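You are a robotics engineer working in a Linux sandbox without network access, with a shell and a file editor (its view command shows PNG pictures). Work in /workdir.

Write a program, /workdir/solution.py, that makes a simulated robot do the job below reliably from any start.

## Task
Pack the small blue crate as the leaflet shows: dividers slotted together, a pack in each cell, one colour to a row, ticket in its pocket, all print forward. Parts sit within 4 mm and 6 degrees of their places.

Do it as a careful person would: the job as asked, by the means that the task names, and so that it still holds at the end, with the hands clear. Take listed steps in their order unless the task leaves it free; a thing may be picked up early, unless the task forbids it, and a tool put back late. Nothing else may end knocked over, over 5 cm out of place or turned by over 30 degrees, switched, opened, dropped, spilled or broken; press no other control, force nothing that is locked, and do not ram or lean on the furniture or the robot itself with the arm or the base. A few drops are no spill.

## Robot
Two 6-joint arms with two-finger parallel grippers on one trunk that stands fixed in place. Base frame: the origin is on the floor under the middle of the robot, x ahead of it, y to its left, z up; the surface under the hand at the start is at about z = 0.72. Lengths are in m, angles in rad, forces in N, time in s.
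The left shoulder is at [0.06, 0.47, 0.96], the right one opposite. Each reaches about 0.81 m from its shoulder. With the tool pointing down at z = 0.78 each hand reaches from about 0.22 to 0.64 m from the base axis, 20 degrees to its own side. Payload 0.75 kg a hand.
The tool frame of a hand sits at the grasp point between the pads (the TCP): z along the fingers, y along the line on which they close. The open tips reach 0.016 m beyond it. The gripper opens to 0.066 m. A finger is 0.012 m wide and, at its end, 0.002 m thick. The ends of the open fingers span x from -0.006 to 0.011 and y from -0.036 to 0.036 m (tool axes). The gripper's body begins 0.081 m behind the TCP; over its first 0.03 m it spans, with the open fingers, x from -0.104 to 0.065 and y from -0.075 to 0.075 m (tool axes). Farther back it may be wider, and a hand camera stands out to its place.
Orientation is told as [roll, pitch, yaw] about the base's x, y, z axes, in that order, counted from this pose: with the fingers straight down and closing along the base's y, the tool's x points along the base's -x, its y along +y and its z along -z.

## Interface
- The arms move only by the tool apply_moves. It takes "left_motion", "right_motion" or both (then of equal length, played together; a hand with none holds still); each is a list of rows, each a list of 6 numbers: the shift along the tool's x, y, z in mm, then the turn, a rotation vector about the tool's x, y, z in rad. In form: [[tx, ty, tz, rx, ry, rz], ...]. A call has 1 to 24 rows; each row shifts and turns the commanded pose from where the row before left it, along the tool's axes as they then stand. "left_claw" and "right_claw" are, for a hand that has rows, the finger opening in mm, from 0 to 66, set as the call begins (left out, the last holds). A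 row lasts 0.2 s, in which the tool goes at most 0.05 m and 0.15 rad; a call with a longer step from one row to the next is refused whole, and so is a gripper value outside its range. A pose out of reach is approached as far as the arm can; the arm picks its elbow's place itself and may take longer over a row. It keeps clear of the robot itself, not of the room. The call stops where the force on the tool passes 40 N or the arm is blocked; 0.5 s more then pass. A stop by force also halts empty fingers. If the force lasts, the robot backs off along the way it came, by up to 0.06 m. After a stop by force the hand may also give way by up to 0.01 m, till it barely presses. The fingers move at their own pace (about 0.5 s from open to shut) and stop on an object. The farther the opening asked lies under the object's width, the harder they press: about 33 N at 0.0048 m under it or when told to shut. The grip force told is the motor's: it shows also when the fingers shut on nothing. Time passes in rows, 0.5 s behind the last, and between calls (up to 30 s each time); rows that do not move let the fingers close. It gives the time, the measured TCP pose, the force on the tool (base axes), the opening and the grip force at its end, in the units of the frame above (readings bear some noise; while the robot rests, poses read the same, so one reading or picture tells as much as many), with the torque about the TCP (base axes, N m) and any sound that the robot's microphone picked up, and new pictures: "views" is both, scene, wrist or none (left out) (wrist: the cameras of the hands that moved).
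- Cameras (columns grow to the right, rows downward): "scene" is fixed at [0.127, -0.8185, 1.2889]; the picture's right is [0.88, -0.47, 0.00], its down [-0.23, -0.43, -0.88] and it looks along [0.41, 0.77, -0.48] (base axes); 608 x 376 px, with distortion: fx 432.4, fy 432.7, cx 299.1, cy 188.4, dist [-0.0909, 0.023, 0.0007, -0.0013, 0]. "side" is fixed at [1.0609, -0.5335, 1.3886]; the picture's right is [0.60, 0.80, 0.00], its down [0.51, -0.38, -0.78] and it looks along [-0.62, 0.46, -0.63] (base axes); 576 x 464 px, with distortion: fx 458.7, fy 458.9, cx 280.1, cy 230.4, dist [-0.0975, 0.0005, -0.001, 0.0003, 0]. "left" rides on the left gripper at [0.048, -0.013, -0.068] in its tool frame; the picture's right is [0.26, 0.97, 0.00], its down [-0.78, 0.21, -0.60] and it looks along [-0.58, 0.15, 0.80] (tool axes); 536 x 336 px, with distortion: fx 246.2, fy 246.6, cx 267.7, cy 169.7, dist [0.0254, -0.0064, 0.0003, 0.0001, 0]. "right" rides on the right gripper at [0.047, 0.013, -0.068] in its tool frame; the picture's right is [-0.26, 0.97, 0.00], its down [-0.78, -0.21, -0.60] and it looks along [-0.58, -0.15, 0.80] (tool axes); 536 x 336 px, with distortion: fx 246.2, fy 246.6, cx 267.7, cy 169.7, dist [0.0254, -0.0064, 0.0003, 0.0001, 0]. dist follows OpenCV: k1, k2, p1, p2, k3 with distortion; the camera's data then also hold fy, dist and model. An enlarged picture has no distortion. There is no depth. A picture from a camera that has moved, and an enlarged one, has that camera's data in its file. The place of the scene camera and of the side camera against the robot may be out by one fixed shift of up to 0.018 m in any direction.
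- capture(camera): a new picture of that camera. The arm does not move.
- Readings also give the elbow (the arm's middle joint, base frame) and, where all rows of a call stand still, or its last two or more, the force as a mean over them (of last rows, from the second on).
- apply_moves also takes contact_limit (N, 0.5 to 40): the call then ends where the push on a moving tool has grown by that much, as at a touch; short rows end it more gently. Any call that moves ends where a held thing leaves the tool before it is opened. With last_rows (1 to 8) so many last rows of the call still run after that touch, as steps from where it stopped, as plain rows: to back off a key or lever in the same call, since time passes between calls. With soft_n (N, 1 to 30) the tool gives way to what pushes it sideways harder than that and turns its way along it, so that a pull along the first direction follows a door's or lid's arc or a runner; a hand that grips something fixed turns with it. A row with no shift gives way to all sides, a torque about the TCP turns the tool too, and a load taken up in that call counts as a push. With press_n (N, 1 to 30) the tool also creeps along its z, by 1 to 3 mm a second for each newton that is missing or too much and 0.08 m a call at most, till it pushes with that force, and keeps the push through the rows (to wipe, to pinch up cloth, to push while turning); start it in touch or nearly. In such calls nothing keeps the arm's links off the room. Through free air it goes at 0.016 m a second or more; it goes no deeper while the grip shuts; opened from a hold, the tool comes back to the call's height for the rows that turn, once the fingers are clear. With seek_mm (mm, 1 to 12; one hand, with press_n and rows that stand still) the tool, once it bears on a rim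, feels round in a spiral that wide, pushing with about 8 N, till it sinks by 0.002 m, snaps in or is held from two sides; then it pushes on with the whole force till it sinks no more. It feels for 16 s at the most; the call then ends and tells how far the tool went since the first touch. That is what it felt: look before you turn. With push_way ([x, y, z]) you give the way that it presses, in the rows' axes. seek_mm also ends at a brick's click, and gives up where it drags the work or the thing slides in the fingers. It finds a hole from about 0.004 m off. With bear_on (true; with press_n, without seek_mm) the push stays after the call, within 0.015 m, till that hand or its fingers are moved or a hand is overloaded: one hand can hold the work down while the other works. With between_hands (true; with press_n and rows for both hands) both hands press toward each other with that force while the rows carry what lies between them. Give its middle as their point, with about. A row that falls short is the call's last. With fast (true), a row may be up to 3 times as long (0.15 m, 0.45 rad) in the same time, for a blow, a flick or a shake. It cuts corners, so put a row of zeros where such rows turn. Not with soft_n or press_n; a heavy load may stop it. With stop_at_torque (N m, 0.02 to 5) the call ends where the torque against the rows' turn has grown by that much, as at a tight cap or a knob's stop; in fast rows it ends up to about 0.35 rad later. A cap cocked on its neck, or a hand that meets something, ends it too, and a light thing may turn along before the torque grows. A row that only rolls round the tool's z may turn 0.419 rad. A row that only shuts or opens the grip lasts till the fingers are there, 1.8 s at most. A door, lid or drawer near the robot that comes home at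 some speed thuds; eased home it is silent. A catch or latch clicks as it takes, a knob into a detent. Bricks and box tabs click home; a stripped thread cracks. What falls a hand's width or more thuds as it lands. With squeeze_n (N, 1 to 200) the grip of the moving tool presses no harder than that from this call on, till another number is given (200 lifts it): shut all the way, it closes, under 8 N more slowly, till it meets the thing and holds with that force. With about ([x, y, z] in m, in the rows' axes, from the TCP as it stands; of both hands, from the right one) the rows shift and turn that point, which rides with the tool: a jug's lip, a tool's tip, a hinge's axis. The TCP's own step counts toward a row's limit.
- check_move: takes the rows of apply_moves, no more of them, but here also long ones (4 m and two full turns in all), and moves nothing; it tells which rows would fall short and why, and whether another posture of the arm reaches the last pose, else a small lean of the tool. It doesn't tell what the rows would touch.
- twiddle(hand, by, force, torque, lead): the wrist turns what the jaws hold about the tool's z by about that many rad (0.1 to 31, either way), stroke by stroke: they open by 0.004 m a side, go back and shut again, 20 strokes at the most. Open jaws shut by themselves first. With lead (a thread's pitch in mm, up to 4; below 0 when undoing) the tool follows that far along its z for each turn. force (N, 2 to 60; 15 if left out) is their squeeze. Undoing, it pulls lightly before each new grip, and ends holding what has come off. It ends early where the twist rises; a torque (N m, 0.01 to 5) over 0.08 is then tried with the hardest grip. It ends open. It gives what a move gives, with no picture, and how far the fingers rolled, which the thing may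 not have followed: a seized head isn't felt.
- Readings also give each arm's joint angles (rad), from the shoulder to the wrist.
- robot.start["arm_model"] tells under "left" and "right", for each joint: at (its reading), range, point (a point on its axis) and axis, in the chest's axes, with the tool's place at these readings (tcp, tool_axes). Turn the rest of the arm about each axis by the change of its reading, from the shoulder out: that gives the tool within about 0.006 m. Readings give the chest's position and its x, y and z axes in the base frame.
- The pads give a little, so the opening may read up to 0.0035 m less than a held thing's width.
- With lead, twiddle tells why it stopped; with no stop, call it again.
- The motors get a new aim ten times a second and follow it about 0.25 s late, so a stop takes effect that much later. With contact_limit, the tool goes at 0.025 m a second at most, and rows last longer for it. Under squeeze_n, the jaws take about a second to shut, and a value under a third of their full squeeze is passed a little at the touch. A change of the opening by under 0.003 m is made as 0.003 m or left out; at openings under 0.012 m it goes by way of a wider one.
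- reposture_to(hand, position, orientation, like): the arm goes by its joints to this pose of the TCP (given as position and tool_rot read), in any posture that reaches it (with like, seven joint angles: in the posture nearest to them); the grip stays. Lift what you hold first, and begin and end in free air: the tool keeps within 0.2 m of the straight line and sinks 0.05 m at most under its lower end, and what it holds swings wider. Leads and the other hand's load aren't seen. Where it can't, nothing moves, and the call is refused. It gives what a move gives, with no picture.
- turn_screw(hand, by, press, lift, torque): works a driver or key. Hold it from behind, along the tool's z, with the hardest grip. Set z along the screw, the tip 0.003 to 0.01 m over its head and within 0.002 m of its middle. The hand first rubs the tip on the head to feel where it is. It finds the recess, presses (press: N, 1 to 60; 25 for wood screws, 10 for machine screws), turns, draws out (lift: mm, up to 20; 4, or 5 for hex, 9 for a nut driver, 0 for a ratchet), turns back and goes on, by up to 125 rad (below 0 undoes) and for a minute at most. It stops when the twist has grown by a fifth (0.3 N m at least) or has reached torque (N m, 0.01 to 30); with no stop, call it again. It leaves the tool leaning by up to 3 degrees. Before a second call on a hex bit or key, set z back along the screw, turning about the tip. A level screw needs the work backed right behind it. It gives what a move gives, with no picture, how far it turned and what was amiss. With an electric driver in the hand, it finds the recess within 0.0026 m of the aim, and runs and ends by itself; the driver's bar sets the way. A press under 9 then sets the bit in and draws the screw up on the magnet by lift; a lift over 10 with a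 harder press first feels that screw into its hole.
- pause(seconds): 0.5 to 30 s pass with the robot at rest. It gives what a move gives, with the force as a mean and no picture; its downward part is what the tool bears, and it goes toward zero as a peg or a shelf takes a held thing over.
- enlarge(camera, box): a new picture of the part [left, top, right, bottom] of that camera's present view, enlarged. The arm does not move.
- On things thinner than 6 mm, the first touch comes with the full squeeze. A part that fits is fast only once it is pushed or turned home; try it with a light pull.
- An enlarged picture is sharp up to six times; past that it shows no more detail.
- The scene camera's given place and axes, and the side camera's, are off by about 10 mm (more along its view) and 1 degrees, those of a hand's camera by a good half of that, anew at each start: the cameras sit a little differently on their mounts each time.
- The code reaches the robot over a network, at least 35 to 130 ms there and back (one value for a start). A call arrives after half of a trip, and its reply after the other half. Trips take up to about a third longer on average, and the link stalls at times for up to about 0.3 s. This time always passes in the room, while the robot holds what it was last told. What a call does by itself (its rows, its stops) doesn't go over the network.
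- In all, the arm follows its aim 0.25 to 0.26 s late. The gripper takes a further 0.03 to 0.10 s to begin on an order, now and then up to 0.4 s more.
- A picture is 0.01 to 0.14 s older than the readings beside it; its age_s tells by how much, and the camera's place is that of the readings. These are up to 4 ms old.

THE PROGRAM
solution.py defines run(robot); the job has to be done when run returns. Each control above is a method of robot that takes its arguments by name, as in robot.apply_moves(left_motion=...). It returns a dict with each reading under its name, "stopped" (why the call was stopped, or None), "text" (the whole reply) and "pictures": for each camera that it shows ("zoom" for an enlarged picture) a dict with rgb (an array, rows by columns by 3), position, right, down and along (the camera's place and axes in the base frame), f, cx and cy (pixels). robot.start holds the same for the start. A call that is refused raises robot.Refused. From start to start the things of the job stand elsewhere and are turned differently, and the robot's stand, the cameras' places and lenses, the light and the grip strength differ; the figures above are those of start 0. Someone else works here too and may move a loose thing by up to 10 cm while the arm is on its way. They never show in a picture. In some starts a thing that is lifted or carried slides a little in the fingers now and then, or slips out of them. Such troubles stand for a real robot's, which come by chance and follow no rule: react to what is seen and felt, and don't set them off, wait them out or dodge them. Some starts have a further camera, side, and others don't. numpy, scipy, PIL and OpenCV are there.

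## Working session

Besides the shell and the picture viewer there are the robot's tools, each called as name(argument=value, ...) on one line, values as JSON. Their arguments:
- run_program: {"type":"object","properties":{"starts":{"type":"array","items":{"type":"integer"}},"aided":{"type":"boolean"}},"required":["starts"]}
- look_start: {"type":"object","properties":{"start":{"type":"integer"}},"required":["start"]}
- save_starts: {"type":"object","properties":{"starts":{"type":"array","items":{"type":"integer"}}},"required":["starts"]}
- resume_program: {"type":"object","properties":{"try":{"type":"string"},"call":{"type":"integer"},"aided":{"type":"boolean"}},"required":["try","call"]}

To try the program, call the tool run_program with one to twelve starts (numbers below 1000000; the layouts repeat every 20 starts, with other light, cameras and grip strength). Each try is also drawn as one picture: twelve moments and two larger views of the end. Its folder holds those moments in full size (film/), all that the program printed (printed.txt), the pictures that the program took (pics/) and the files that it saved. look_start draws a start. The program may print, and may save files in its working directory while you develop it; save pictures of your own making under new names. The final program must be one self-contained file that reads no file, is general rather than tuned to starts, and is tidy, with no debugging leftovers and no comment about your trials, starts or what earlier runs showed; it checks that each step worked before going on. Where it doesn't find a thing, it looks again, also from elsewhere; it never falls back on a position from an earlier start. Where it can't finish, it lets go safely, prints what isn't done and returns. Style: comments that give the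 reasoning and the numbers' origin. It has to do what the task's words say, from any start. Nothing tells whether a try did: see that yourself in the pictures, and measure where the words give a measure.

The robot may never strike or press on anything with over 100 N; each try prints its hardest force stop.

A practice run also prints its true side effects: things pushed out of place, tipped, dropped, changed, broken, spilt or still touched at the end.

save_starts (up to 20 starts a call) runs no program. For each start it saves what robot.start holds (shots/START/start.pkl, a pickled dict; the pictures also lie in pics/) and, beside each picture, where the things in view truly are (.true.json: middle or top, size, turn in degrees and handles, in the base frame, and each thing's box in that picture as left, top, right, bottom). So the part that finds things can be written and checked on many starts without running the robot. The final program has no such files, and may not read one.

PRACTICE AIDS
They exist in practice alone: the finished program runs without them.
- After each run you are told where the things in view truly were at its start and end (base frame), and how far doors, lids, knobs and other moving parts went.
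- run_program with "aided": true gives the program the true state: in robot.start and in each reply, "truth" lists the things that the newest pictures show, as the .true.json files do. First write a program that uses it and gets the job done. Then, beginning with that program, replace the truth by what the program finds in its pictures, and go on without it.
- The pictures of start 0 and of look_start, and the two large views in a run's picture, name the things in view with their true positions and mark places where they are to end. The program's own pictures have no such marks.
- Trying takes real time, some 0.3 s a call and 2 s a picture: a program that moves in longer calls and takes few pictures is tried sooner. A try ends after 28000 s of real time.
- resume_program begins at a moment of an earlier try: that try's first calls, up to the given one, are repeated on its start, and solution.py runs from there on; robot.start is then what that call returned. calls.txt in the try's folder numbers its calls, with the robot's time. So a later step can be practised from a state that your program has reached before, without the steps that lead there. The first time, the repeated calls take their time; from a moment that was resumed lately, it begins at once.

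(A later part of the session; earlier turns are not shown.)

```bash
cd /workdir; cat src/30_vision.py src/40_things.py
```

```text
# ---------------------------------------------------------------------------
# Vision: things are unions of boxes, found and measured by their edges
# ---------------------------------------------------------------------------

def box(x, y, z, radius=0):
    """A box between these bounds (mm), its edges rounded by the radius."""
    return [min(x), min(y), min(z), max(x), max(y), max(z), radius]


class Shape:
    """A union of boxes, with points spaced along its edges and a test for its colour.

    The light comes from above, so as a rule a top face stands out from the side face below it, along a crease.
    """

    def __init__(self, boxes, is_own=None, spacing=5, fewest=1, creased=True):
        self.boxes, self.is_own, self.creased = np.array(boxes, float) * MM, is_own, creased
        self.corners = np.where(CORNERS < 0, self.boxes[:, :3].min(0), self.boxes[:, 3:6].max(0))
        rows, axes = [], np.eye(3)
        for bounds in self.boxes:
            middle, half = (bounds[3:6] + bounds[:3]) / 2, (bounds[3:6] - bounds[:3]) / 2 - bounds[6]
            for axis, one, two in itertools.product(range(3), (-1, 1), (-1, 1)):
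                along, first, second = axes[axis], one * axes[axis - 2], two * axes[axis - 1]
                count = max(fewest, round(2 * half[axis] / (spacing * MM)))
                rows += [np.r_[middle + half * (first + second + along * ((2 * k + 1) / count - 1)),
                               along, first, second, bounds[6]] for k in range(count)]
        rows = np.array(rows)
        corners = rows[:, :3] + rows[:, 12:] * (rows[:, 6:9] + rows[:, 9:12])
        # Where another box adjoins, there is no edge.
        buried = [self.contains(corners + 0.35 * MM * (one * rows[:, 6:9] + two * rows[:, 9:12]))
                  for one, two in ((1, -1), (-1, 1), (1, 1))]
        self.edges = rows[~np.any(buried, 0)]

    def contains(self, points, margin=0):
        points = points[..., None, :]
        return ((points > self.boxes[:, :3] - margin) & (points < self.boxes[:, 3:6] + margin)).all(-1).any(-1)

    def first_hit(self, eye, points):
        """Where the rays from the eye through the points first meet the shape; 1 is at the point itself."""
        rays = points - eye
        per_metre = (1 / np.where(abs(rays) < 1e-9, 1e-9, rays)).astype(np.float32)
        inset = 0.3 * self.boxes[:, 6:] + 0.05 * MM
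        low = (self.boxes[:, :3] + inset - eye).astype(np.float32)
        high = (self.boxes[:, 3:6] - inset - eye).astype(np.float32)
        enter = np.zeros((len(points), len(low)), np.float32)
        leave = np.full_like(enter, np.inf)
        for axis in range(3):
            one, two = per_metre[:, axis, None] * low[:, axis], per_metre[:, axis, None] * high[:, axis]
            enter, leave = np.maximum(enter, np.minimum(one, two)), np.minimum(leave, np.maximum(one, two))
        return np.where(enter < leave, enter, np.inf).min(1)


def touches(points, solids, margin):
    """Which of the points lie within a margin of any of these (shape, pose)."""
    flat = points.reshape(-1, 3)
    columns, touching = flat.T.astype(np.float32, order="C"), np.zeros(len(flat), bool)
    for shape, pose in solids:
        bounds = apply(pose, shape.corners + margin * CORNERS).astype(np.float32)[..., None]
        near = np.flatnonzero(((columns > bounds.min(0)) & (columns < bounds.max(0))).all(0))
        touching[near] |= shape.contains(apply(inverse(pose), flat[near]), margin)
    return touching.reshape(points.shape[:-1])


class View:
    """A picture and the pose of its camera in the base frame."""

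    def __init__(self, camera, picture, pose):
        self.camera, self.picture, self.pose = camera, picture, pose
        # In the camera's axes: the (shape, pose) of the robot's limbs at that moment, and the spread of its own pose.
        self.limbs, self.spread = [], np.zeros((6, 0))
        self.rgb = np.asarray(picture["rgb"], np.float32)
        self.size = np.array(self.rgb.shape[1::-1])
        self.focal = np.array([picture["f"], picture.get("fy", picture["f"])])
        self.centre = np.array([picture["cx"], picture["cy"]]) - 0.5     # told from the first pixel's corner
        self.distortion = np.array(picture.get("dist", np.zeros(5)), float)

    def repainted(self, rgb):
        return View(self.camera, dict(self.picture, rgb=rgb), self.pose)

    def add_limb(self, shape, pose):
        self.limbs.append((shape, inverse(self.pose) @ pose))

    def screens(self, solids):
        return [*solids, *((shape, self.pose @ pose) for shape, pose in self.limbs)]

    def project(self, points):
        local = apply(inverse(self.pose), points)
        x, y = np.moveaxis(np.clip(local[..., :2] / np.maximum(local[..., 2:], MM), -1.6, 1.6), -1, 0)
        k1, k2, p1, p2, k3 = self.distortion
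        r = x * x + y * y
        gain = 1 + r * (k1 + r * (k2 + r * k3))
        return self.centre + self.focal * np.stack([x * gain + 2 * p1 * x * y + p2 * (r + 2 * x * x),
                                                    y * gain + p1 * (r + 2 * y * y) + 2 * p2 * x * y], -1)

    def shows(self, points):
        pixels = self.project(points)
        return (self.depth(points) > 0.02) & ((pixels > 3) & (pixels < self.size - 4)).all(-1)

    def sees(self, points, solids):
        """Whether the points are in the picture and hidden by none of these (shape, pose)."""
        clear = [shape.first_hit(apply(inverse(pose), self.pose[:3, 3]), apply(inverse(pose), points)) > 1
                 for shape, pose in self.screens(solids)]
        return np.all([self.shows(points), *clear], 0)

    def depth(self, points):
        return (points - self.pose[:3, 3]) @ self.pose[:3, 2]

    def on_level(self, pixels, height):
        """Where the rays through these pixels come down to that height."""
        flat = cv2.undistortPoints(((pixels - self.centre) / self.focal)[:, None], np.eye(3), self.distortion)[:, 0]
        rays = np.c_[flat, np.ones(len(flat))] @ self.pose[:3, :3].T
        return self.pose[:2, 3] + rays[:, :2] * (height - self.pose[2, 3]) / np.minimum(rays[:, 2:], -0.01)

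    def colours(self, pixels):
        pixels = np.asarray(pixels, np.float32)
        if not pixels.size:
            return np.zeros(pixels.shape[:-1] + (3,), np.float32)
        grid = pixels.reshape(len(pixels), -1, 2)
        return cv2.remap(self.rgb, grid, None, cv2.INTER_CUBIC, borderMode=cv2.BORDER_REPLICATE).reshape(
            pixels.shape[:-1] + (3,))

    def outlines(self):
        """All edges of the picture, once for each side: pixel, outward normal, colours inside and outside."""
        smooth = cv2.GaussianBlur(self.rgb, (0, 0), 0.7)
        dx, dy = (cv2.Scharr(smooth, -1, *order, scale=1 / 32) for order in ((1, 0), (0, 1)))
        strength = np.sqrt((dx * dx + dy * dy).sum(2))
        angle = np.arctan2(cv2.GaussianBlur((2 * dx * dy).sum(2), (0, 0), 1.3),
                           cv2.GaussianBlur((dx * dx - dy * dy).sum(2), (0, 0), 1.3)) / 2
        normals = np.dstack([np.cos(angle), np.sin(angle)])
        pixels = np.dstack(np.meshgrid(*map(np.arange, self.size))).astype(np.float32)
        before, after = (cv2.remap(strength, pixels + side * normals, None, cv2.INTER_LINEAR) for side in (-1, 1))
        crest = (strength > 0.6 * LEAST_CONTRAST) & (strength >= before) & (strength > after)
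        one, two = (cv2.remap(smooth, pixels + side * normals, None, cv2.INTER_LINEAR)[crest] for side in (-1.5, 1.5))
        shift = ((after - before) / (2 * (2 * strength - before - after) + 1e-6))[crest, None]
        pixels, normals = pixels[crest] + shift * normals[crest], normals[crest]
        return np.r_[pixels, pixels], np.r_[normals, -normals], np.r_[one, two], np.r_[two, one]


LEAST_CONTRAST = 6      # grey levels a pixel; the cameras' grain stays under this

Edges = collections.namedtuple("Edges", "points slopes offsets width floor view")
Fit = collections.namedtuple("Fit", "pose share least_share count covariance edges matched")


def is_robot(colours):
    """The arms and fingers are a dark grey."""
    brightest = colours.max(-1)
    return (brightest < 80) & (brightest - colours.min(-1) < 8 + 0.2 * brightest)


def visible_edges(view, shape, pose, others):
    """The shape's edge points that this camera should see, with their direction and outward normal."""
    eye = apply(inverse(pose), view.pose[:3, 3])
    rows = shape.edges[view.shows(apply(pose, shape.edges[:, :3]))]
    middles, along, first, second, radius = np.split(rows, [3, 6, 9, 12], 1)
    sight = eye - middles
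    one, two = (sight * first).sum(1), (sight * second).sum(1)
    outline = (one > 0) != (two > 0)
    crease = ((first + second)[:, 2] > 0.5) & (np.minimum(one, two) > 0.15 * np.hypot(one, two))
    normals = unit(np.cross(sight, along))
    normals *= np.sign(np.where(outline, (normals * (first + second)).sum(1), -normals[:, 2]))[:, None]
    bulge = np.where(outline[:, None], normals, unit(first + second))
    keep = outline | (crease & shape.creased)
    points, along, normals, bulge, radius, outline = (
        part[keep] for part in (middles + bulge * radius, along, normals, bulge, radius, outline))

    depth = view.depth(apply(pose, points))
    aside = normals * 2 * depth[:, None] / view.focal[0]
    behind = shape.first_hit(eye, points + aside + 0.3 * radius * normals)
    keep = shape.first_hit(eye, points + bulge * (0.3 * radius + 0.1 * MM)) > 1 - 0.3 * MM / depth
    keep &= (behind > 1 + MM / depth) | ~outline if shape.creased else np.isinf(behind)
    keep &= np.isfinite(shape.first_hit(eye, points - 0.7 * aside))      # a narrower face is lost in the blur
    for other, other_pose in view.screens(others):
        into = inverse(other_pose) @ pose
        for side in (-1, 1):
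            keep &= other.first_hit(apply(into, eye), apply(into, points + side * aside)) > 1
    return points[keep], along[keep], normals[keep], outline[keep], np.isinf(behind[keep])


def find_edges(view, shape, pose, reach, others=()):
    """For each visible edge point, the offsets (pixels) of the three nearest edges in the picture that could be it."""
    points, along, normals, outline, free = visible_edges(view, shape, pose, others)
    pixels = view.project(apply(pose, points))
    tangents = unit(view.project(apply(pose, points + 0.1 * MM * along)) - pixels)
    across = tangents[:, ::-1] * [1, -1]
    scale = ((view.project(apply(pose, points + 0.1 * MM * normals)) - pixels) * across).sum(1) / (0.1 * MM)
    across, scale = across * np.sign(scale)[:, None], abs(scale)
    width = np.clip(reach * scale, 2, 40)
    span = np.ceil(width.max(initial=2)) + 2
    steps = np.arange(-span, span + 0.1, 0.5)
    line = pixels[:, None] + steps[:, None] * across[:, None]
    left, middle, right = (view.colours(line + shift * tangents[:, None]) for shift in (-1.2, 0, 1.2))
    profile = (left + middle + right) / 3
    change = np.linalg.norm(profile[:, 2:] - profile[:, :-2], axis=2)
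    before, here, after = change[:, 2:-4], change[:, 3:-3], change[:, 4:-2]
    inside, outside = profile[:, :-8], profile[:, 8:]
    good = (here >= before) & (here > after) & (here > LEAST_CONTRAST) & (abs(steps[4:-4]) <= width[:, None])
    good &= np.linalg.norm(right - left, axis=2)[:, 4:-4] < 0.9 * here + 4       # it runs the way it should
    good &= shape.is_own(inside, outside, outline[:, None], free[:, None])
    good &= here > 0.3 * (here * good).max(1, keepdims=True, initial=0)
    offsets = np.where(good, steps[4:-4] + 0.25 * (after - before) / np.maximum(2 * here - before - after, 1e-6), 1e3)
    offsets = np.take_along_axis(offsets, np.argsort(abs(offsets), 1)[:, :3], 1)
    # An edge that is missing where the picture is dark may be hidden by an arm, so it doesn't count.
    keep = good.any(1) | ~is_robot(profile[:, len(steps) // 2 + np.array([-4, 4])]).any(1)
    slopes = np.c_[normals, np.cross(points, normals)] * scale[:, None]
    floor = np.hypot(0.5, 0.2 * MM * scale)         # the pictures' and the models' own inexactness
    return Edges(points[keep], slopes[keep], offsets[keep], width[keep], floor[keep], np.full(keep.sum(), view))


def nearest_miss(shifts, offsets):
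    misses = shifts[..., None] - offsets
    return np.take_along_axis(misses, abs(misses).argmin(-1)[..., None], -1)[..., 0]


def fit(views, shape, pose, spread, reaches, others=()):
    """Move the shape from this pose until its edges lie on those of the pictures.

    The columns of spread are the changes of pose that are to be expected (one standard deviation each, in the
    shape's axes); reaches tell how far from each edge to search (mm), round by round.
    """
    # Where a camera's own pose is in doubt, the shape may lie that much differently in its view alone.
    apart = block_diag(*(carried(inverse(pose) @ view.pose) @ view.spread for view in views))
    spreads, poses = [np.c_[spread, rows] for rows in np.split(apart, len(views))], [pose] * len(views)
    freedoms = 6 + apart.shape[1]
    moved, information = np.zeros(freedoms), np.eye(freedoms)
    for number, reach in enumerate(reaches):
        found = [find_edges(view, shape, seen, reach * MM, others) for view, seen in zip(views, poses)]
        edges = Edges(*map(np.concatenate, zip(*found)))
        slopes = np.concatenate([some.slopes @ columns for some, columns in zip(found, spreads)])
        step, narrowing = np.zeros(freedoms), (2, 3, 4, 6, 8)
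        if number == 0 and len(slopes):
            # Neighbouring edges look alike, so begin with the best of many guesses, not with the nearest edges.
            random = np.random.default_rng(0)
            guesses = random.normal(size=(2000, freedoms)) * np.linspace(0, 1.5, 2000)[:, None]
            some = random.permutation(len(slopes))[:250]
            misses = nearest_miss(guesses @ slopes[some].T, edges.offsets[some]) / (edges.width[some] / 4)
            step, narrowing = guesses[(2 / (1 + misses ** 2)).sum(1).argmax()], (4, 4, 5, 6, 8)
        for part in narrowing:
            scatter = np.maximum(edges.width / part, edges.floor)
            misses = nearest_miss(slopes @ step, edges.offsets)
            # Neighbouring points err together, so four of them count as one.
            weights = 0.25 / (scatter * (1 + (misses / scatter) ** 2)) ** 2
            information = np.eye(freedoms) + slopes.T @ (slopes * weights[:, None])
            step = step - np.linalg.solve(information, moved + step + slopes.T @ (weights * misses))
        moved, pose = moved + step, pose @ twist(spread @ step[:6])
        poses = [seen @ twist(columns @ step) for seen, columns in zip(poses, spreads)]
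    matched = abs(nearest_miss(slopes @ step, edges.offsets)) < 2 * edges.floor
    covariance = spread @ np.linalg.inv(information)[:6, :6] @ spread.T
    # A view that shows next to nothing of what the others show is blocked, and doesn't count.
    shares = {view: matched[edges.view == view].mean() for view in set(edges.view)}
    counted = np.array([shares[view] >= 0.25 * max(shares.values()) for view in edges.view], bool)
    matched &= counted
    # A card that is out along its length still matches on its long edges; only the share in that direction drops.
    holds = slopes[:, :6] * (counted / edges.floor)[:, None] / 4
    least = eigvalsh(np.eye(6) + holds[matched].T @ holds[matched], np.eye(6) + holds.T @ holds)[0]
    return Fit(pose, matched.sum() / max(counted.sum(), 1), least, matched.sum(), covariance, edges, matched)


def spread_about(pivot, shifts, turns):
    """A spread of shifts (mm) along and turns (degrees) about the axes of a pivot, given in the shape's frame."""
    return carried(pivot) * np.r_[np.broadcast_to(shifts, 3) * MM, np.broadcast_to(turns, 3) * DEG]


def spread_of(covariance):
    values, vectors = np.linalg.eigh(covariance)
    return vectors * np.sqrt(np.maximum(values, 0))


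def search_upright(views, is_own, lines, middle, radius, cell, count):
    """The likeliest places (x, y, yaw up to a half turn) of an upright thing within a radius of the middle.

    lines are its level edges: (height, direction of the outward normal in quarter turns, distance from the
    thing's middle, length). Every edge of the pictures votes for the places at which it would be one of these.
    """
    votes = {}
    for number, view in enumerate(views):
        pixels, normals, inside, outside = view.outlines
        own = is_own(inside, outside, True, True) | is_own(inside, outside, False, False)
        own &= ~is_robot(inside) & ~is_robot(outside)
        for height in {line[0] for line in lines} if own.any() else ():
            places = view.on_level(pixels[own], height)
            tangents = unit(view.on_level(pixels[own] + normals[own, ::-1] * [-1, 1], height) - places)
            near = np.linalg.norm(places - middle, axis=1) < radius
            votes[number, height] = (places[near] - middle) @ [1, 1j], (tangents[near] @ [1, 1j]) * 1j
    size = 2 * int(radius / cell) + 3
    best, best_yaw = np.zeros((size, size), np.float32), np.zeros((size, size))
    for yaw in np.arange(0, np.pi, 2 * cell / max(line[3] for line in lines)):
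        score, turn = np.zeros((size, size), np.float32), np.exp(1j * yaw)
        for (_, level), (places, normals) in votes.items():
            for height, quarter, distance, length in lines:
                if height == level:
                    facing = (normals / (turn * 1j ** quarter)).real > np.cos(10 * DEG)
                    spots = (places[facing] / turn - distance * 1j ** quarter) / cell
                    marks = np.zeros_like(score)
                    marks[np.rint(spots.imag).astype(int).clip(-(size // 2), size // 2) + size // 2,
                          np.rint(spots.real).astype(int).clip(-(size // 2), size // 2) + size // 2] = 1
                    score += cv2.blur(marks, (round(length / cell) | 1, 1)[::1 if quarter % 2 else -1]) * length
        back = cv2.getRotationMatrix2D((size // 2, size // 2), -yaw / DEG, 1)
        score = cv2.warpAffine(cv2.GaussianBlur(score, (0, 0), 0.8), back, (size, size))
        best, best_yaw = np.maximum(best, score), np.where(score > best, yaw, best_yaw)
    found = []
    while len(found) < count and best.max() > 0:
        peak = np.array(cv2.minMaxLoc(best)[3])
        yaw = best_yaw[peak[1], peak[0]]
        found.append((*(middle + (peak - size // 2) * cell), yaw))
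        # The same edges also vote for places farther along them.
        along = 0.4 * max(line[3] for line in lines) / cell * np.array([np.cos(yaw), np.sin(yaw)])
        cv2.line(best, (peak - along).astype(int), (peak + along).astype(int), 0, int(0.03 / cell))
    return found

# ---------------------------------------------------------------------------
# The things of the job; sizes in mm, measured on enlarged pictures of them
# ---------------------------------------------------------------------------

TABLE = 0.72
BOTH = (-1, 1)


def colour_test(hues, saturations):
    """A test whether the hue (degrees) and the saturation of colours lie between these bounds."""
    def test(colours):
        red, green, blue = np.moveaxis(colours, -1, 0)
        hue = np.arctan2(np.sqrt(3) * (green - blue), 2 * red - green - blue) / DEG
        saturation = 1 - colours.min(-1) / np.maximum(colours.max(-1), 1)
        return (hue >= hues[0]) & (hue <= hues[1]) & (saturation >= saturations[0]) & (saturation <= saturations[1])
    return test


def is_blue(colours):
    return colours[..., 2] - colours[..., 0] > 0.2 * (colours[..., 2] + colours[..., 0]) + 6


def edge_test(is_own, stands_out):
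    """A test whether colours could lie inside and outside an edge of a thing.

    An edge is an outline or else a crease; it is free where no part of the thing lies behind it. A thing stands
    out if little round it has its colour.
    """
    def test(inside, outside, outline, free):
        beyond = is_own(outside)
        return is_own(inside) & np.where(
            outline, ~(beyond & free & stands_out), beyond & (inside.sum(-1) > 1.15 * outside.sum(-1)))
    return test


def is_paper_edge(inside, outside, outline, free):
    """Paper has no colour to tell it from the floor and the bags, but it is brighter."""
    is_grey = colour_test((-180, 180), (0, 0.33))
    return is_grey(inside) & ~is_robot(inside) & (
        (outline & ~is_grey(outside)) | (inside.sum(-1) > 1.15 * outside.sum(-1)))


def crate_boxes():
    """The crate's origin is under its middle, x along it, and the pocket (its front) faces -y."""
    boxes = [box((-138, 138), (-76.5, 76.5), (0, 6)), box((-42.4, 42.4), (-80, -85), (26, 82)),
             box((-40, 40), (-93.4, -90.4), (30, 62), 1)]
    for side in BOTH:
        long_wall, short_wall = (side * 76.5, side * 80), (side * 138, side * 141.5)
        for band in ((0, 18), (41, 47), (70, 82)):
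            boxes += [box((-141.5, 141.5), long_wall, band), box(short_wall, (-76.5, 76.5), band)]
        boxes += [box((k * 13.9 - 2.75, k * 13.9 + 2.75), long_wall, (18, 70)) for k in range(-10, 11)]
        boxes += [box(short_wall, (k * 15.5 - 2.75, k * 15.5 + 2.75), (18, 70)) for k in range(-5, 6)]
        boxes += [box((-146, 146), (side * 76.5, side * 84.5), (79.5, 88), 0.9),
                  box((side * 138, side * 146), (-84.5, 84.5), (79.5, 88), 0.9),
                  box((side * 36.5, side * 40), (-84.5, -93.4), (30, 71), 1)]
        for groove, rib in itertools.product(BOTH, BOTH):
            boxes += [box((groove * 46 + rib * 2.3, groove * 46 + rib * 5.3), (side * 76.5, side * 71.5), (5, 66), 1),
                      box((side * 138, side * 133), (groove * 25.5 + rib * 2.3, groove * 25.5 + rib * 5.3), (5, 66), 1)]
    return boxes


CRATE = Shape(crate_boxes(), edge_test(is_blue, True))
CRATE_HULL = Shape([box((-146, 146), (-84.5, 84.5), (79.5, 88), 0.9), box((-141.5, 141.5), (-80, 80), (0, 81))],
                   CRATE.is_own, creased=False)
CRATE_WALLS = Shape([box((-146, 146), (side * 76.5, side * 84.5), (0, 88)) for side in BOTH]
                    + [box((side * 138, side * 146), (-84.5, 84.5), (0, 88)) for side in BOTH]
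                    + [box((x * 40.7, x * 51.3), (y * 71.5, y * 76.5), (0, 66)) for x in BOTH for y in BOTH]
                    + [box((x * 133, x * 138), (y * 20.2, y * 30.8), (0, 66)) for x in BOTH for y in BOTH]
                    + [box((-40, 40), (-93.4, -84.5), (30, 71))])
CRATE_LINES = [(TABLE + height * MM, quarter, halves[quarter % 2] * MM, 2 * halves[1 - quarter % 2] * MM)
               for height, halves in ((88, (146, 84.5)), (0, (141.5, 80))) for quarter in range(4)]


def slotted(half, slot, whole, split):
    """The boxes of a divider: one level is whole, the other is split by two slots."""
    tabs = (-half, -slot - 2), (2 - slot, slot - 2), (slot + 2, half)
    return [box((-half, half), (-1.5, 1.5), whole)] + [box(tab, (-1.5, 1.5), split) for tab in tabs]


class Kind:
    """A kind of part. Its origin is under its middle, x along it, and its print faces -y.

    shape is what the cameras measure, pinched is that in the fingers, and solid is all of it. bite is how far below
    its top it is held, lettering the height of its largest print, and lean by how many degrees it may stand aslant.

    On its way in it stops at stages: the height of its foot, and how far out that may be along, across and upward.
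    They lie just above and just below the ledges on which it could catch (the rim at 88 mm, the dividers at 76, the
    grooves at 66, the pocket at 71 and 62), so that a catch is too light to turn it in the fingers.
    """

    is_pack = False

    def __init__(self, name, boxes, is_own, bite, homes, stages, lettering=0, lean=0.3):
        self.name, self.bite, self.stages, self.lettering, self.lean = name, bite * MM, stages, lettering * MM, lean
        self.shape = self.pinched = self.solid = Shape(boxes, is_own, 3, 3)
        self.half, self.half_thickness, self.height = self.shape.boxes[:, 3:6].max(0)
        self.foot = np.array([[side * self.half, 0, 0] for side in BOTH])
        self.homes = [upright(x * MM, y * MM, z * MM, yaw * DEG) for x, y, z, yaw in homes]

    def ways_round(self, home):
        """The dividers bear no print, so either way round will do for them."""
        return [home, home @ HALF_TURN] if self in DIVIDERS else [home]


class PackKind(Kind):
    """The clear bag shows no steady edges, so a pack is measured by its header card, which the fingers flatten."""

    is_pack = True

    def __init__(self, name, is_own, row):
        header, flattened = (box((-43.3, 43.3), (-half, half), (109, 136), half / 2) for half in (3, 1.8))
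        super().__init__(name, [header], edge_test(is_own, False), 18, [(x, row, 6, 0) for x in (0, -92, 92)],
                         [(93, 2.5, 2, 4), (62, 5, 5, 5), (9.5, 1.8, 1.8, 2.5)], lettering=116.5)
        self.pinched = Shape([flattened], self.shape.is_own, 3, 3)
        self.solid = Shape([header, box((-38, 38), (-21, 21), (0, 70)), box((-39, 39), (-12, 12), (70, 92))])


CARDBOARD = edge_test(colour_test((15, 44), (0.2, 1)), False)
LONG = Kind("long divider", slotted(137, 46, (0, 35), (35, 70)), CARDBOARD, 22, [(0, y, 6, 0) for y in (-25.5, 25.5)],
            [(94, 1.2, 3, 4), (82, 3, 3, 3.5), (71, 4, 1.2, 3), (60, 4, 2, 3.5), (48, 5, 5, 5), (4, 16, 5, 5)])
SHORT = Kind("short divider", slotted(75.5, 25.5, (35, 70), (0, 35)), CARDBOARD, 18, [(x, 0, 6, 90) for x in (-46, 46)],
             [(94, 1.2, 2, 4), (82, 2, 1.3, 3.5), (70, 3, 1.3, 3.5), (56, 5, 5, 5), (4, 16, 5, 5)])
GREEN = PackKind("green pack", colour_test((75, 170), (0.12, 1)), 51)
YELLOW = PackKind("yellow pack", colour_test((36, 64), (0.2, 1)), 0)
RED = PackKind("red pack", colour_test((-20, 22), (0.25, 1)), -51)
TICKET = Kind("ticket", [box((-34, 34), (-1, 1), (0, 72))], is_paper_edge, 14, [(0, -87.4, 40, 0)],
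              [(94, 2.5, 1.5, 4), (77, 1.6, 2, 4), (66, 3, 1.2, 3), (55, 3, 3, 4), (42, 2, 2, 2.5)],
              lettering=44.5, lean=2)
DIVIDERS, PRINTED = [LONG, SHORT], [GREEN, YELLOW, RED, TICKET]
KINDS = DIVIDERS + PRINTED      # in the leaflet's order

# A hand with its fingers a little open, in the tool's axes: the fingers in three steps, rail, camera, drive, wrist.
HAND = Shape([box((-3, 10), (-9, 9), (-8, 16)), box((-10, 15), (-19, 19), (-36, -8)),
              box((-22, 24), (-30, 30), (-78, -36)), box((-20, 24), (-76, 76), (-100, -78)),
              box((46, 68), (-26, 26), (-100, -68)), box((-114, -20), (-23, 23), (-125, -96)),
              box((-35, 46), (-35, 35), (-230, -100))], spacing=12)
UPPER_ARM = Shape([box((-40, 20), (-25, 25), (0, 120)), box((-64, -10), (-13, 13), (120, 250)),
                   box((-85, 20), (-30, 30), (250, 325))], spacing=400)
FOREARM = Shape([box((-22, 22), (-32, 32), (0, 50)), box((-13, 13), (-13, 13), (50, 140)),
                 box((-24, 24), (-30, 30), (140, 320))], spacing=400)


@functools.cache
def fingers(opening):
    """The two fingers at an opening (mm), as their own camera sees them: they widen from the tips to the rail."""
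    return Shape([box((-4 - 0.17 * back, 10 + 0.2 * back), (side * opening / 2, side * (opening / 2 + 0.45 * back)),
                      (16 - back, 26 - back)) for back in range(10, 90, 10) for side in BOTH], spacing=100)
```

```bash
cd /workdir; cat src/50_eyes.py
```

```text
# ---------------------------------------------------------------------------
# Cameras and calibration
# ---------------------------------------------------------------------------

Shot = collections.namedtuple("Shot", "view arm angles")

CALIBRATION_VIEWS = 11      # for each arm: a view gives 6 figures, and 24 are sought

# What a hand may give up to get a view, least first: side and height (rad), share of the distance, its own yaw.
VIEW_CHOICES = sorted(itertools.product(np.arange(-8, 9) * 0.2, np.arange(-2, 4) * 0.12, (-0.3, -0.15, 0, 0.15),
                                        (-0.8, -0.4, 0, 0.4, 0.8)),
                      key=lambda choice: np.linalg.norm(np.multiply(choice, [1, 2, 2.5, 0.6])))


def is_aloft(arm, pose):
    """Whether the arm can hold this pose clear of its own shoulder and well above all that stands on the table."""
    wrist = apply(pose, [0, 0, -arm.hand])
    return (pose[2, 3] > 0.95 and wrist[0] > 0.1 and np.linalg.norm((wrist - arm.shoulder)[:2]) > 0.22
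            and arm.room(pose) > 0.14)


def fit_camera(view, crate, doubt, reaches):
    """The crate as a camera sees it that may be off by so many mm, and by a quarter as many degrees."""
    return fit([view], CRATE, crate, spread_about(inverse(crate) @ view.pose, doubt, doubt / 4), reaches)


def spot_crate(view, middle, radius):
    """The crate in a single picture whose camera pose is only roughly known, or None."""
    # The windows all look alike, so they are painted over until the outline is found.
    blue = is_blue(view.rgb).astype(np.uint8)
    outlines = cv2.findContours(blue, cv2.RETR_EXTERNAL, cv2.CHAIN_APPROX_SIMPLE)[0]
    solid = cv2.erode(cv2.drawContours(blue, outlines, -1, 1, cv2.FILLED), np.ones((3, 3)))
    plain = view.repainted(np.where(solid[..., None], (40, 90, 170), view.rgb))
    found = []
    for x, y, yaw in search_upright([plain], CRATE.is_own, CRATE_LINES, middle, radius, 8 * MM, 3):
        rough = fit([plain], CRATE_HULL, upright(x, y, TABLE, yaw), spread_about(np.eye(4), 15, 4), (40, 25, 14, 8))
        found.append(fit([view], CRATE, rough.pose, spread_about(np.eye(4), 4, 1), (5, 3, 2)))
        if found[-1].share > 0.55:
            break
    return max((one for one in found if one.share > 0.3 and one.count > 200), key=lambda one: one.share, default=None)


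class Eyes:
    """The cameras, and where they truly are."""

    def __init__(self, link, arms):
        self.link, self.arms = link, arms
        self.pictures = link.robot.start["pictures"]
        self.fixed = {name: told_pose(picture) for name, picture in self.pictures.items() if name not in arms}

    def pose(self, camera):
        return self.arms[camera].camera() if camera in self.arms else self.fixed[camera]

    def picture(self, camera, points):
        whole = View(camera, self.pictures[camera], self.pose(camera))
        if points is not None:
            pixels = np.clip(whole.project(points), 0, whole.size)
            size = whole.size * max(1 / 6, *(np.ptp(pixels, axis=0) + 12) / whole.size)
            if size[0] < 0.8 * whole.size[0]:
                corner = np.clip((pixels.min(0) + pixels.max(0) - size) / 2, 0, whole.size - size)
                reply = self.link.call("enlarge", camera=camera, box=[*map(round, np.r_[corner, corner + size])])
                return reply["pictures"]["zoom"]
        return self.link.call("capture", camera=camera)["pictures"][camera]

    def look(self, camera, points=None):
        """A new view; where points are given, enlarged as far as shows them all."""
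        view = View(camera, self.picture(camera, points), self.pose(camera))
        for side, arm in self.arms.items():
            view.add_limb(fingers(round(arm.opening() / MM)) if side == camera else HAND, arm.tool())
            for shape, pose in zip((UPPER_ARM, FOREARM), arm.links(arm.angles())) if side != camera else ():
                view.add_limb(shape, pose)
        return view

    def aim(self, arm, target, heading, distance, elevation):
        """Bring a hand's camera as near as it can get to that place about the target."""
        for swing, rise, nearer, spin in VIEW_CHOICES:
            up, around = elevation + rise, heading + swing
            eye = target + distance * (1 - nearer) * np.array(
                [np.cos(up) * np.cos(around), np.cos(up) * np.sin(around), np.sin(up)])
            pose = arm.looking(eye, target, around + np.pi + spin)
            if is_aloft(arm, pose):
                arm.travel(pose)
                return arm.set_fingers(66)
        raise Trouble(f"the {arm.side} hand can't get a view")

    def park(self, arm):
        arm.travel(frame([0.32, 0.55 * arm.outward, 1.06]) @ DOWN)

    def first_sight(self):
        """The crate's rough pose: from where the cameras are, else from above the table."""
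        middle = np.array([0.42, 0.0])      # of the hands' common reach
        for camera in self.pictures:
            found = spot_crate(self.look(camera), middle, 0.5)
            if found:
                return found.pose
        for arm, other in itertools.permutations(self.arms.values()):
            self.park(other)
            for y in arm.outward * np.array([0.05, 0.25]):
                arm.travel(arm.looking(np.array([0.28, y + 0.1 * arm.outward, 1.15]), np.array([0.42, y, TABLE]), 0))
                found = spot_crate(self.look(arm.side), middle, 0.5)
                if found:
                    return found.pose
        raise Trouble("the crate was not found")

    def calibration_poses(self, arm, crate, random):
        """Poses high over the table that show the crate, with joint angles as unlike each other as can be."""
        target, poses = apply(crate, [0, 0, 0.06]), []
        for _ in range(4000):
            eye = np.array([random.uniform(0.18, target[0] + 0.03), arm.outward * random.uniform(-0.12, 0.42),
                            random.uniform(1.0, 1.16)])
            pose = arm.looking(eye, target + random.normal(0, 0.02, 3), random.uniform(-np.pi, np.pi))
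            if (-pose[2, 2] > np.cos(42 * DEG) and 0.27 < np.linalg.norm(eye - target) < 0.5
                    and apply(pose, [0, 0, -arm.hand])[0] < target[0] + 0.03 and is_aloft(arm, pose)):
                poses.append(pose)
        if len(poses) < CALIBRATION_VIEWS:
            raise Trouble(f"the {arm.side} hand can't get a view of the crate")
        angles = arm.backward(np.array(poses))
        scaled, chosen = angles / angles.std(0), [angles[:, 5].argmin(), angles[:, 5].argmax()]
        while len(chosen) < CALIBRATION_VIEWS:
            chosen.append(np.linalg.norm(scaled[:, None] - scaled[chosen], axis=2).min(1).argmax())
        return [poses[k] for k in sorted(chosen, key=lambda k: angles[k, 5])]

    def calibrate(self, random):
        """Find the errors of the arms and cameras from views of the crate; gives its pose and the hands' views."""
        crate, shots, fixed_views = self.first_sight(), [], []
        around = apply(crate, CORNERS * [0.2, 0.14, 0.07] + [0, 0, 0.04])
        for arm, other in itertools.permutations(self.arms.values()):
            self.park(other)
            for pose in self.calibration_poses(arm, crate, random):
                # An arm may hide the crate from a fixed camera, so those look several times, once with both arms parked.
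                if len(shots) - CALIBRATION_VIEWS in (-7, -3, 0, 5):
                    fixed_views.append([self.look(camera, around) for camera in self.fixed])
                arm.travel(pose)
                shots.append(Shot(self.look(arm.side), arm, arm.angles()))
        # Alone, a view can be out by a window's width. Together they place each camera well enough to rule that out.
        crate, _ = self.adjust(crate, shots, [spot_crate(shot.view, crate[:2, 3], 0.3) for shot in shots], 1)
        for doubt, reaches in ((0.3, (6, 4, 2)), (0.1, (4, 2)), (0, (3, 2))):
            # Only the pocket tells the crate's front from its back.
            ways = [(pose, [fit_camera(shot.view, pose, 0.7 + 4 * doubt, reaches) for shot in shots])
                    for pose in (crate, crate @ HALF_TURN)]
            crate, found = max(ways, key=lambda way: sum(one.share for one in way[1]))
            crate, agreeing = self.adjust(crate, shots, found, doubt)
        if min(agreeing.count(arm) for arm in self.arms.values()) < CALIBRATION_VIEWS - 2:
            raise Trouble("the views of the crate don't agree")
        for views in zip(*fixed_views):
            self.place_fixed(max(views, key=lambda view: view.sees(apply(crate, CRATE.edges[:, :3]), []).sum()), crate)
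        return crate, [shot.view for shot in shots]

    def place_fixed(self, view, crate):
        """Find a fixed camera's true pose by the crate; one that doesn't show it well is left out."""
        # A fit that is out by a window matches up to 0.55 of the edges, so guesses are tried a window apart.
        shifts = sorted(itertools.product(np.arange(-3, 4) * 14 * MM, repeat=2), key=np.linalg.norm)
        guesses = [frame(view.pose[:3, :2] @ shift) @ crate for shift in shifts]
        rough, found = spot_crate(view, crate[:2, 3], 0.3), []
        for guess in [facing_like(rough.pose, crate), *guesses] if rough else guesses:
            found.append(fit_camera(view, guess, 5, (12, 6, 3, 2) if found else (4, 3, 2)))
            if found[-1].share > 0.65:
                break
        best = max(found, key=lambda one: one.share)
        say(view.camera, best.share, best.count, _sh(inverse(crate) @ best.pose), len(found))
        self.fixed[view.camera] = crate @ inverse(best.pose) @ view.pose
        if best.share < 0.58 or best.count < 250:
            del self.fixed[view.camera]

    def adjust(self, crate, shots, found, doubt):
        """Set the arms' errors so that all views agree on the crate. Gives its pose and the arms of those that do."""
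        sightings = []
        for shot, one in zip(shots, found):
            if one and one.count > 150:
                # The readings' own steps come to about 0.4 mm and 0.1 degrees at the hand.
                loose = np.c_[spread_about(inverse(one.pose) @ shot.view.pose, 0.4, 0.1),
                              spread_about(np.eye(4), 4 * doubt, 2 * doubt)]
                weight = np.linalg.inv(np.linalg.cholesky(one.covariance + loose @ loose.T))
                sightings.append((shot, inverse(shot.view.pose) @ facing_like(one.pose, crate), weight))

        def unpack(values):
            errors = dict(zip(self.arms.values(), values[3:].reshape(2, 4, 6) * ARM_DOUBT))
            return upright(values[0], values[1], TABLE, values[2]), errors

        def misses(values):
            pose, errors = unpack(values)
            return np.reshape([weight @ untwist(inverse(shot.arm.camera_at(shot.angles, errors[shot.arm]) @ seen) @ pose)
                               for shot, seen, weight in sightings], (-1, 6))

        def tempered(values):
            rows = misses(values)
            squares = (rows ** 2).sum(1, keepdims=True) / 9 + 1e-9
            return np.r_[(rows * np.sqrt(np.log1p(squares) / squares)).ravel(), values[3:], values[:3] - first[:3]]

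        first = np.r_[crate[:2, 3], yaw_of(crate), np.ravel([arm.errors / ARM_DOUBT for arm in self.arms.values()])]
        best = least_squares(tempered, first, ftol=1e-3).x
        crate, errors = unpack(best)
        for shot in shots:
            shot.arm.errors = errors[shot.arm]
            shot.view.pose = shot.arm.camera_at(shot.angles, shot.arm.errors)
        return crate, [shot.arm for (shot, *_), miss in zip(sightings, misses(best)) if np.linalg.norm(miss) < 4]
```

```bash
cd /workdir; cat src/60_bench.py
```

```text
# ---------------------------------------------------------------------------
# What stands where
# ---------------------------------------------------------------------------

FOG = Shape([box((-3000, 3000), (-3000, 3000), (-500, 0))], spacing=6000)       # hides all that lies below it
STAND = Shape([box((-72, 72), (-24, 24), (-20, 20))])       # the part of the stand that is round one card
MAP_CELL = 0.006
MAP_X, MAP_Y = np.arange(0.1, 0.8, MAP_CELL), np.arange(-0.6, 0.6, MAP_CELL)


class Part:
    """A part and its pose; home is its place in the crate's frame, once it has been seen to sit there."""

    def __init__(self, kind, pose):
        self.kind, self.pose, self.home, self.tries = kind, pose, None, 0


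def fit_sheet(views, shape, pose, spread, reaches, others):
    """Only its short ends tell where a sheet is along its length, so other places are tried until they match too.

    A single view, which may be edge-on, is not trusted with that.
    """
    def ends(one):
        return one.matched @ (0.05 + unit(one.edges.slopes[:, :3])[:, 0] ** 2)

    first = fit(views, shape, pose, spread, reaches, others)
    in_doubt = len(views) > 1 and first.share > 0.3 and first.least_share < 0.25
    for shift in (7, -7, 14, -14, 21, -21) if in_doubt else ():
        other = fit(views, shape, first.pose @ frame([shift * MM, 0, 0]), spread, (7, 4, 2), others)
        if other.least_share >= 0.25 and ends(other) > ends(first) + 1:
            return other
    return first


def fit_standing(views, kind, pose, others, doubt):
    """Measure a standing part, known to so many mm, by its top 30 mm; lower down, what holds it may hide it."""
    top = frame([0, 0, kind.height])
    pose = upright(*(pose @ top)[:3, 3], yaw_of(pose)) @ inverse(top)
    spread = spread_about(top, [doubt, doubt, doubt / 2], [kind.lean, 0.7, doubt / 2])
    return fit_sheet(views, kind.shape, pose, spread, (2.5 * doubt, doubt + 1, 2),
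                     [*others, (FOG, raised(pose @ top, -0.03))])


def fit_held(views, kind, pose, pinch, others):
    """Measure a pinched part: it may have slid and turned between the fingers, but hardly across them."""
    found = []
    for doubt, reaches in ((2, (6, 3, 2)), (7, (18, 10, 5, 2)), (14, (35, 18, 10, 5, 2))):
        spread = spread_about(frame(pinch), [doubt, 1.5, doubt], [0.4, doubt, 0.7])
        found.append(fit_sheet(views, kind.pinched, pose, spread, reaches, others))
        if found[-1].share > 0.55 and found[-1].least_share > 0.3:
            break
    # A wider search finds some match more easily, so it has to be clearly better.
    return found[np.argmax([one.share * one.count * 0.87 ** number for number, one in enumerate(found)])]


def print_evidence(views, part, others):
    """Above 0 where the pictures show print on the part's -y face or none on the other, below 0 for the reverse.

    One clear view square on to a face counts 1.
    """
    kind, evidence = part.kind, 0
    grid = np.array([[x * MM, 0, kind.lettering + z * MM] for z in np.arange(-3.5, 4) for x in range(-24, 25, 2)])
    for view in views:
        sight = apply(inverse(part.pose), view.pose[:3, 3]) - grid.mean(0)
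        facing = unit(sight)[1]
        points = apply(part.pose, grid + [0, np.sign(facing) * kind.half_thickness, 0])
        pixels = view.project(points).reshape(8, -1, 2)
        # From farther off, an arm may be in the way; and a letter needs about four pixels.
        legible = np.linalg.norm(sight) < 0.55 and np.linalg.norm(pixels[0, -1] - pixels[0, 0]) > 22
        if legible and abs(facing) > 0.3 and view.sees(points, others).all():
            # The letters' strokes vary the brightness along the line by a tenth or more, grain by about a fortieth.
            line = view.colours(pixels).sum((0, 2))[None] + 1
            roughness = (line / cv2.blur(line, (9, 1))).std()
            evidence -= np.interp(roughness, [0.025, 0.05, 0.1], [-1, 0, 1]) * facing * abs(facing)
    return evidence


def find_parts(views, kind, count, middle, others, share):
    """Up to so many parts of a kind round the middle, clear of the other things, with this share of edges seen."""
    foot = TABLE + (0.005 if kind.is_pack else 0.01)        # on the tray or the table, or in the cards' stand
    lines = [(foot + kind.height, quarter, kind.half_thickness, 2 * kind.half) for quarter in (1, 3)]
    crest = np.array([[x, 0, kind.height - 0.01] for x in np.linspace(-0.7, 0.7, 9) * kind.half])
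    found, parts = [], []
    for x, y, yaw in search_upright(views, kind.shape.is_own, lines, middle, 0.65, 3 * MM, count + 14):
        guess = upright(x, y, foot, yaw)
        near = [view for view in views if np.linalg.norm(view.pose[:2, 3] - [x, y]) < 0.42]
        sure = [(kind.solid, one.pose) for one in found if one.share > 0.7 and one.count > 100]
        if near and len(sure) < count and not touches(apply(guess, crest), others + sure, 0.01).any():
            found.append(fit_standing(near, kind, guess, others, 5))
    for one in sorted(found, key=lambda one: -one.share ** 2 * one.count):
        taken = others + [(kind.solid, part.pose) for part in parts]
        if one.share > share and one.count > 70 and not touches(apply(one.pose, crest), taken, 0.01).any():
            parts.append(Part(kind, one.pose))
    return parts[:count]


class Bench:
    """The crate, the parts and the bare table, as last seen."""

    def __init__(self, eyes):
        self.eyes, self.random = eyes, np.random.default_rng(0)
        self.parts, self.stands, self.earlier = [], [], []
        self.crate, self.bare = None, np.zeros((len(MAP_X), len(MAP_Y)), bool)

    def solids(self, *without):
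        return [(CRATE_WALLS, self.crate)] + self.part_solids(*without)

    def part_solids(self, *without):
        return [(part.kind.solid, part.pose) for part in self.parts if part not in without]

    def packed(self):
        return [part for part in self.parts if part.home is not None]

    def loose(self, kind):
        return [part for part in self.parts if part.kind is kind and part.home is None]

    def vacant(self, kind):
        return [home for home in kind.homes if not any(part.home is home for part in self.parts)]

    def unfinished(self):
        return [kind for kind in KINDS if self.vacant(kind)]

    def lacking(self, kind):
        return len(self.vacant(kind)) - len(self.loose(kind))

    def holds(self, pose):
        return (abs(apply(inverse(self.crate), pose[:3, 3])[:2]) < [0.146, 0.095]).all()

    def set_crate(self, pose):
        """Note a new pose of the crate; what is in it goes along."""
        level = upright(*pose[:2, 3], TABLE, yaw_of(pose))
        for part in self.packed():
            part.pose = level @ inverse(self.crate) @ part.pose
        self.crate = level

    def track_crate(self, views):
        """Follow the crate, and place each view by it. Tells whether it was still within 12 mm of where it had been."""
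        def measure(pose):
            level = facing_like(upright(*pose[:2, 3], TABLE, yaw_of(pose)), before)
            return [fit([view], CRATE, level, spread, (7, 3, 2), self.part_solids()) for view in views]

        def share(fits):
            return sum(one.share * one.count for one in fits) / (sum(one.count for one in fits) + 20)

        before, spread = self.crate, spread_about(np.eye(4), 2, 0.4)        # a calibrated arm is about that good
        found = measure(before)
        for source in (*views, *self.eyes.fixed):
            if share(found) < 0.55:
                say('CRATE LOST', ' '.join('%.2f/%d' % (one.share, one.count) for one in found))
                rough = spot_crate(source if source in views else self.eyes.look(source), before[:2, 3], 0.35)
                found = max(found, measure(rough.pose), key=share) if rough else found
        if share(found) < 0.4:
            raise Missing("the crate is not where it was")
        weights = [one.count * (one.count > 40 and one.share > 0.6 * share(found)) for one in found]
        self.set_crate(before @ twist(np.average([untwist(inverse(before) @ one.pose) for one in found], 0,
                                                 np.add(weights, 1e-6))))
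        for view, one, weight in zip(views, found, weights):
            if weight:
                view.pose = self.crate @ inverse(one.pose) @ view.pose
            view.spread = carried(inverse(view.pose) @ self.crate) @ (spread_of(one.covariance) if weight else spread)
            view.note = '%.2f/%d' % (one.share, one.count)
        return abs(apply(self.crate, CRATE.corners) - apply(before, CRATE.corners)).max() < 12 * MM

    def nearest_home(self, part):
        homes = self.vacant(part.kind) if part.home is None else [part.home]
        return min(homes, key=lambda home: np.linalg.norm((self.crate @ home - part.pose)[:3, 3]))

    def judge(self, part):
        """Note whether a part sits in its home, within the 4 mm and 6 degrees asked."""
        home, middle = self.nearest_home(part), frame([0, 0, part.kind.height / 2])
        # A divider's ends are hidden in the grooves, but the walls leave it only 1 mm to go that way;
        # likewise the pocket leaves the ticket only 2 mm across.
        limits = np.r_[np.array([16 if part.kind in DIVIDERS else 4, 6 if part.kind is TICKET else 4, 4]) * MM,
                       [6 * DEG] * 3]
        misses = [untwist(inverse(place @ middle) @ part.pose @ middle) / limits
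                  for place in part.kind.ways_round(self.crate @ home)]
        worst = np.linalg.norm(np.reshape(misses, (-1, 2, 3)), axis=2).max(1).min()
        say('   judged', part.kind.name, '%.2f' % worst, (min(misses, key=np.linalg.norm) * limits / np.repeat([MM, DEG], 3)).round(1))
        # A third is kept for the measurement's own error; less after several tries, and none once a later step has begun.
        passed = any(KINDS.index(other.kind) > KINDS.index(part.kind) for other in self.packed())
        part.home = home if worst < (1 if passed else min(0.55 + 0.1 * part.tries, 1)) else None

    def inspect(self):
        """Measure what is in the crate, with each hand looking at it from two sides."""
        target, views = apply(self.crate, [0, 0, 0.11]), []
        for arm, other in itertools.permutations(self.eyes.arms.values()):
            self.eyes.park(other)
            for heading in (165, 95):
                self.eyes.aim(arm, target, heading * DEG * arm.outward, 0.32, 55 * DEG)
                views.append(self.eyes.look(arm.side))
        self.eyes.park(arm)
        views += [self.eyes.look(camera, apply(self.crate, CRATE.corners * [1, 1, 1.7])) for camera in self.eyes.fixed]
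        self.track_crate(views)
        inside = [part for part in self.parts if self.holds(part.pose)]
        # Packs hide the dividers, and also keep them in place.
        for part in [part for part in inside if part.kind in PRINTED] or inside:
            guess = facing_like(self.crate @ self.nearest_home(part), part.pose)
            found = fit_standing(views, part.kind, guess, self.solids(part), 3)
            say('   inspected %.2f %.2f/%d' % (found.share, found.least_share, found.count), 'print %.2f' % (print_evidence(views, part, self.solids(part)) if part.kind in PRINTED else 1))
            if found.share > 0.45 and found.count > 40:
                part.pose = found.pose
                if part.kind in PRINTED and print_evidence(views, part, self.solids(part)) < 0:
                    self.find_print(part, [])
                self.judge(part)
            elif part.home is None:
                self.parts.remove(part)

    def survey(self):
        """Find the loose parts and the bare table, with each hand looking over its side of the crate."""
        views = []
        for again in range(3):
            for arm, other in itertools.permutations(self.eyes.arms.values()):
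                self.eyes.park(other)
                for aside, heading in ((0.2, 180), (0.32, 140), (0.38, 90), (0.26, 70)):
                    target = np.r_[self.crate[:2, 3] + [-0.03, aside * arm.outward], TABLE + 0.1]
                    target[:2] += again * self.random.uniform(-0.06, 0.06, 2)
                    self.eyes.aim(arm, target, (heading + 20 * again) * DEG * arm.outward, 0.38, 58 * DEG)
                    views.append(self.eyes.look(arm.side))
                    views[-1].spread = spread_about(np.eye(4), 1, 0.2)      # far from where it was calibrated
            self.track_crate(views[-8::4])
            self.parts = [part for part in self.parts if self.holds(part.pose)]
            for kind in KINDS:
                if self.lacking(kind):
                    self.parts += find_parts(views, kind, self.lacking(kind), self.crate[:2, 3], self.solids(),
                                             0.5 - 0.07 * again)
            if not any(map(self.lacking, KINDS)):
                break
        for kind in PRINTED:
            for part in self.loose(kind):
                self.find_print(part, views)
        self.map_table(self.earlier + views)
        self.earlier = []

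    def find_print(self, part, views):
        """Turn the part's pose so that its print faces -y; look at it closely where the views leave that open."""
        arm, other = sorted(self.eyes.arms.values(), key=lambda arm: np.linalg.norm(arm.shoulder - part.pose[:3, 3]))
        near_side = yaw_of(part.pose) + np.sign(apply(inverse(part.pose), arm.shoulder)[1]) * np.pi / 2
        top = apply(part.pose, [0, 0, part.kind.height])
        for heading, elevation in ((0, 45), (25, 35), (-25, 55), (180, 55)):
            if abs(print_evidence(views, part, self.solids(part))) < 0.25:
                self.eyes.park(other)
                self.eyes.aim(arm, top, near_side + heading * DEG, 0.3, elevation * DEG)
                views.append(self.eyes.look(arm.side, top + 0.05 * CORNERS))
        say('   print', part.kind.name, '%.2f' % print_evidence(views, part, self.solids(part)))
        if print_evidence(views, part, self.solids(part)) < 0:
            part.pose = part.pose @ HALF_TURN

    def map_table(self, views):
        """The table is bare where most views that reach it show its yellow cloth or its wood."""
        points = np.array([[x, y, TABLE] for x in MAP_X for y in MAP_Y])
        colours = np.array([view.colours(view.project(points)) for view in views])
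        seen = ~is_robot(colours) & [view.sees(points, self.solids()) for view in views]
        bare = (seen & colour_test((28, 68), (0.3, 1))(colours)).sum(0) > 0.6 * seen.sum(0)
        bare |= touches(points, [(CRATE_HULL, self.crate)], 0.012) | (self.bare.ravel() & ~seen.any(0))
        # Specks and scraps of tape, up to 50 square centimetres, are no obstacle.
        _, labels, stats, _ = cv2.connectedComponentsWithStats((~bare).astype(np.uint8).reshape(len(MAP_X), -1))
        bare |= stats[labels.ravel(), cv2.CC_STAT_AREA] * MAP_CELL ** 2 < 0.005
        # The cards' stand is as brown as the wood, so it is known only by the cards that were seen in it.
        self.stands += [(STAND, part.pose) for kind in (*DIVIDERS, TICKET) for part in self.loose(kind)]
        self.bare = (bare & ~touches(points, self.stands, 0)).reshape(len(MAP_X), -1)

    def is_bare(self, points):
        cells = np.rint((points[..., :2] - [MAP_X[0], MAP_Y[0]]) / MAP_CELL).astype(int) + 1
        return np.pad(self.bare, 1)[tuple(np.moveaxis(np.clip(cells, 0, np.add(self.bare.shape, 1)), -1, 0))]
```

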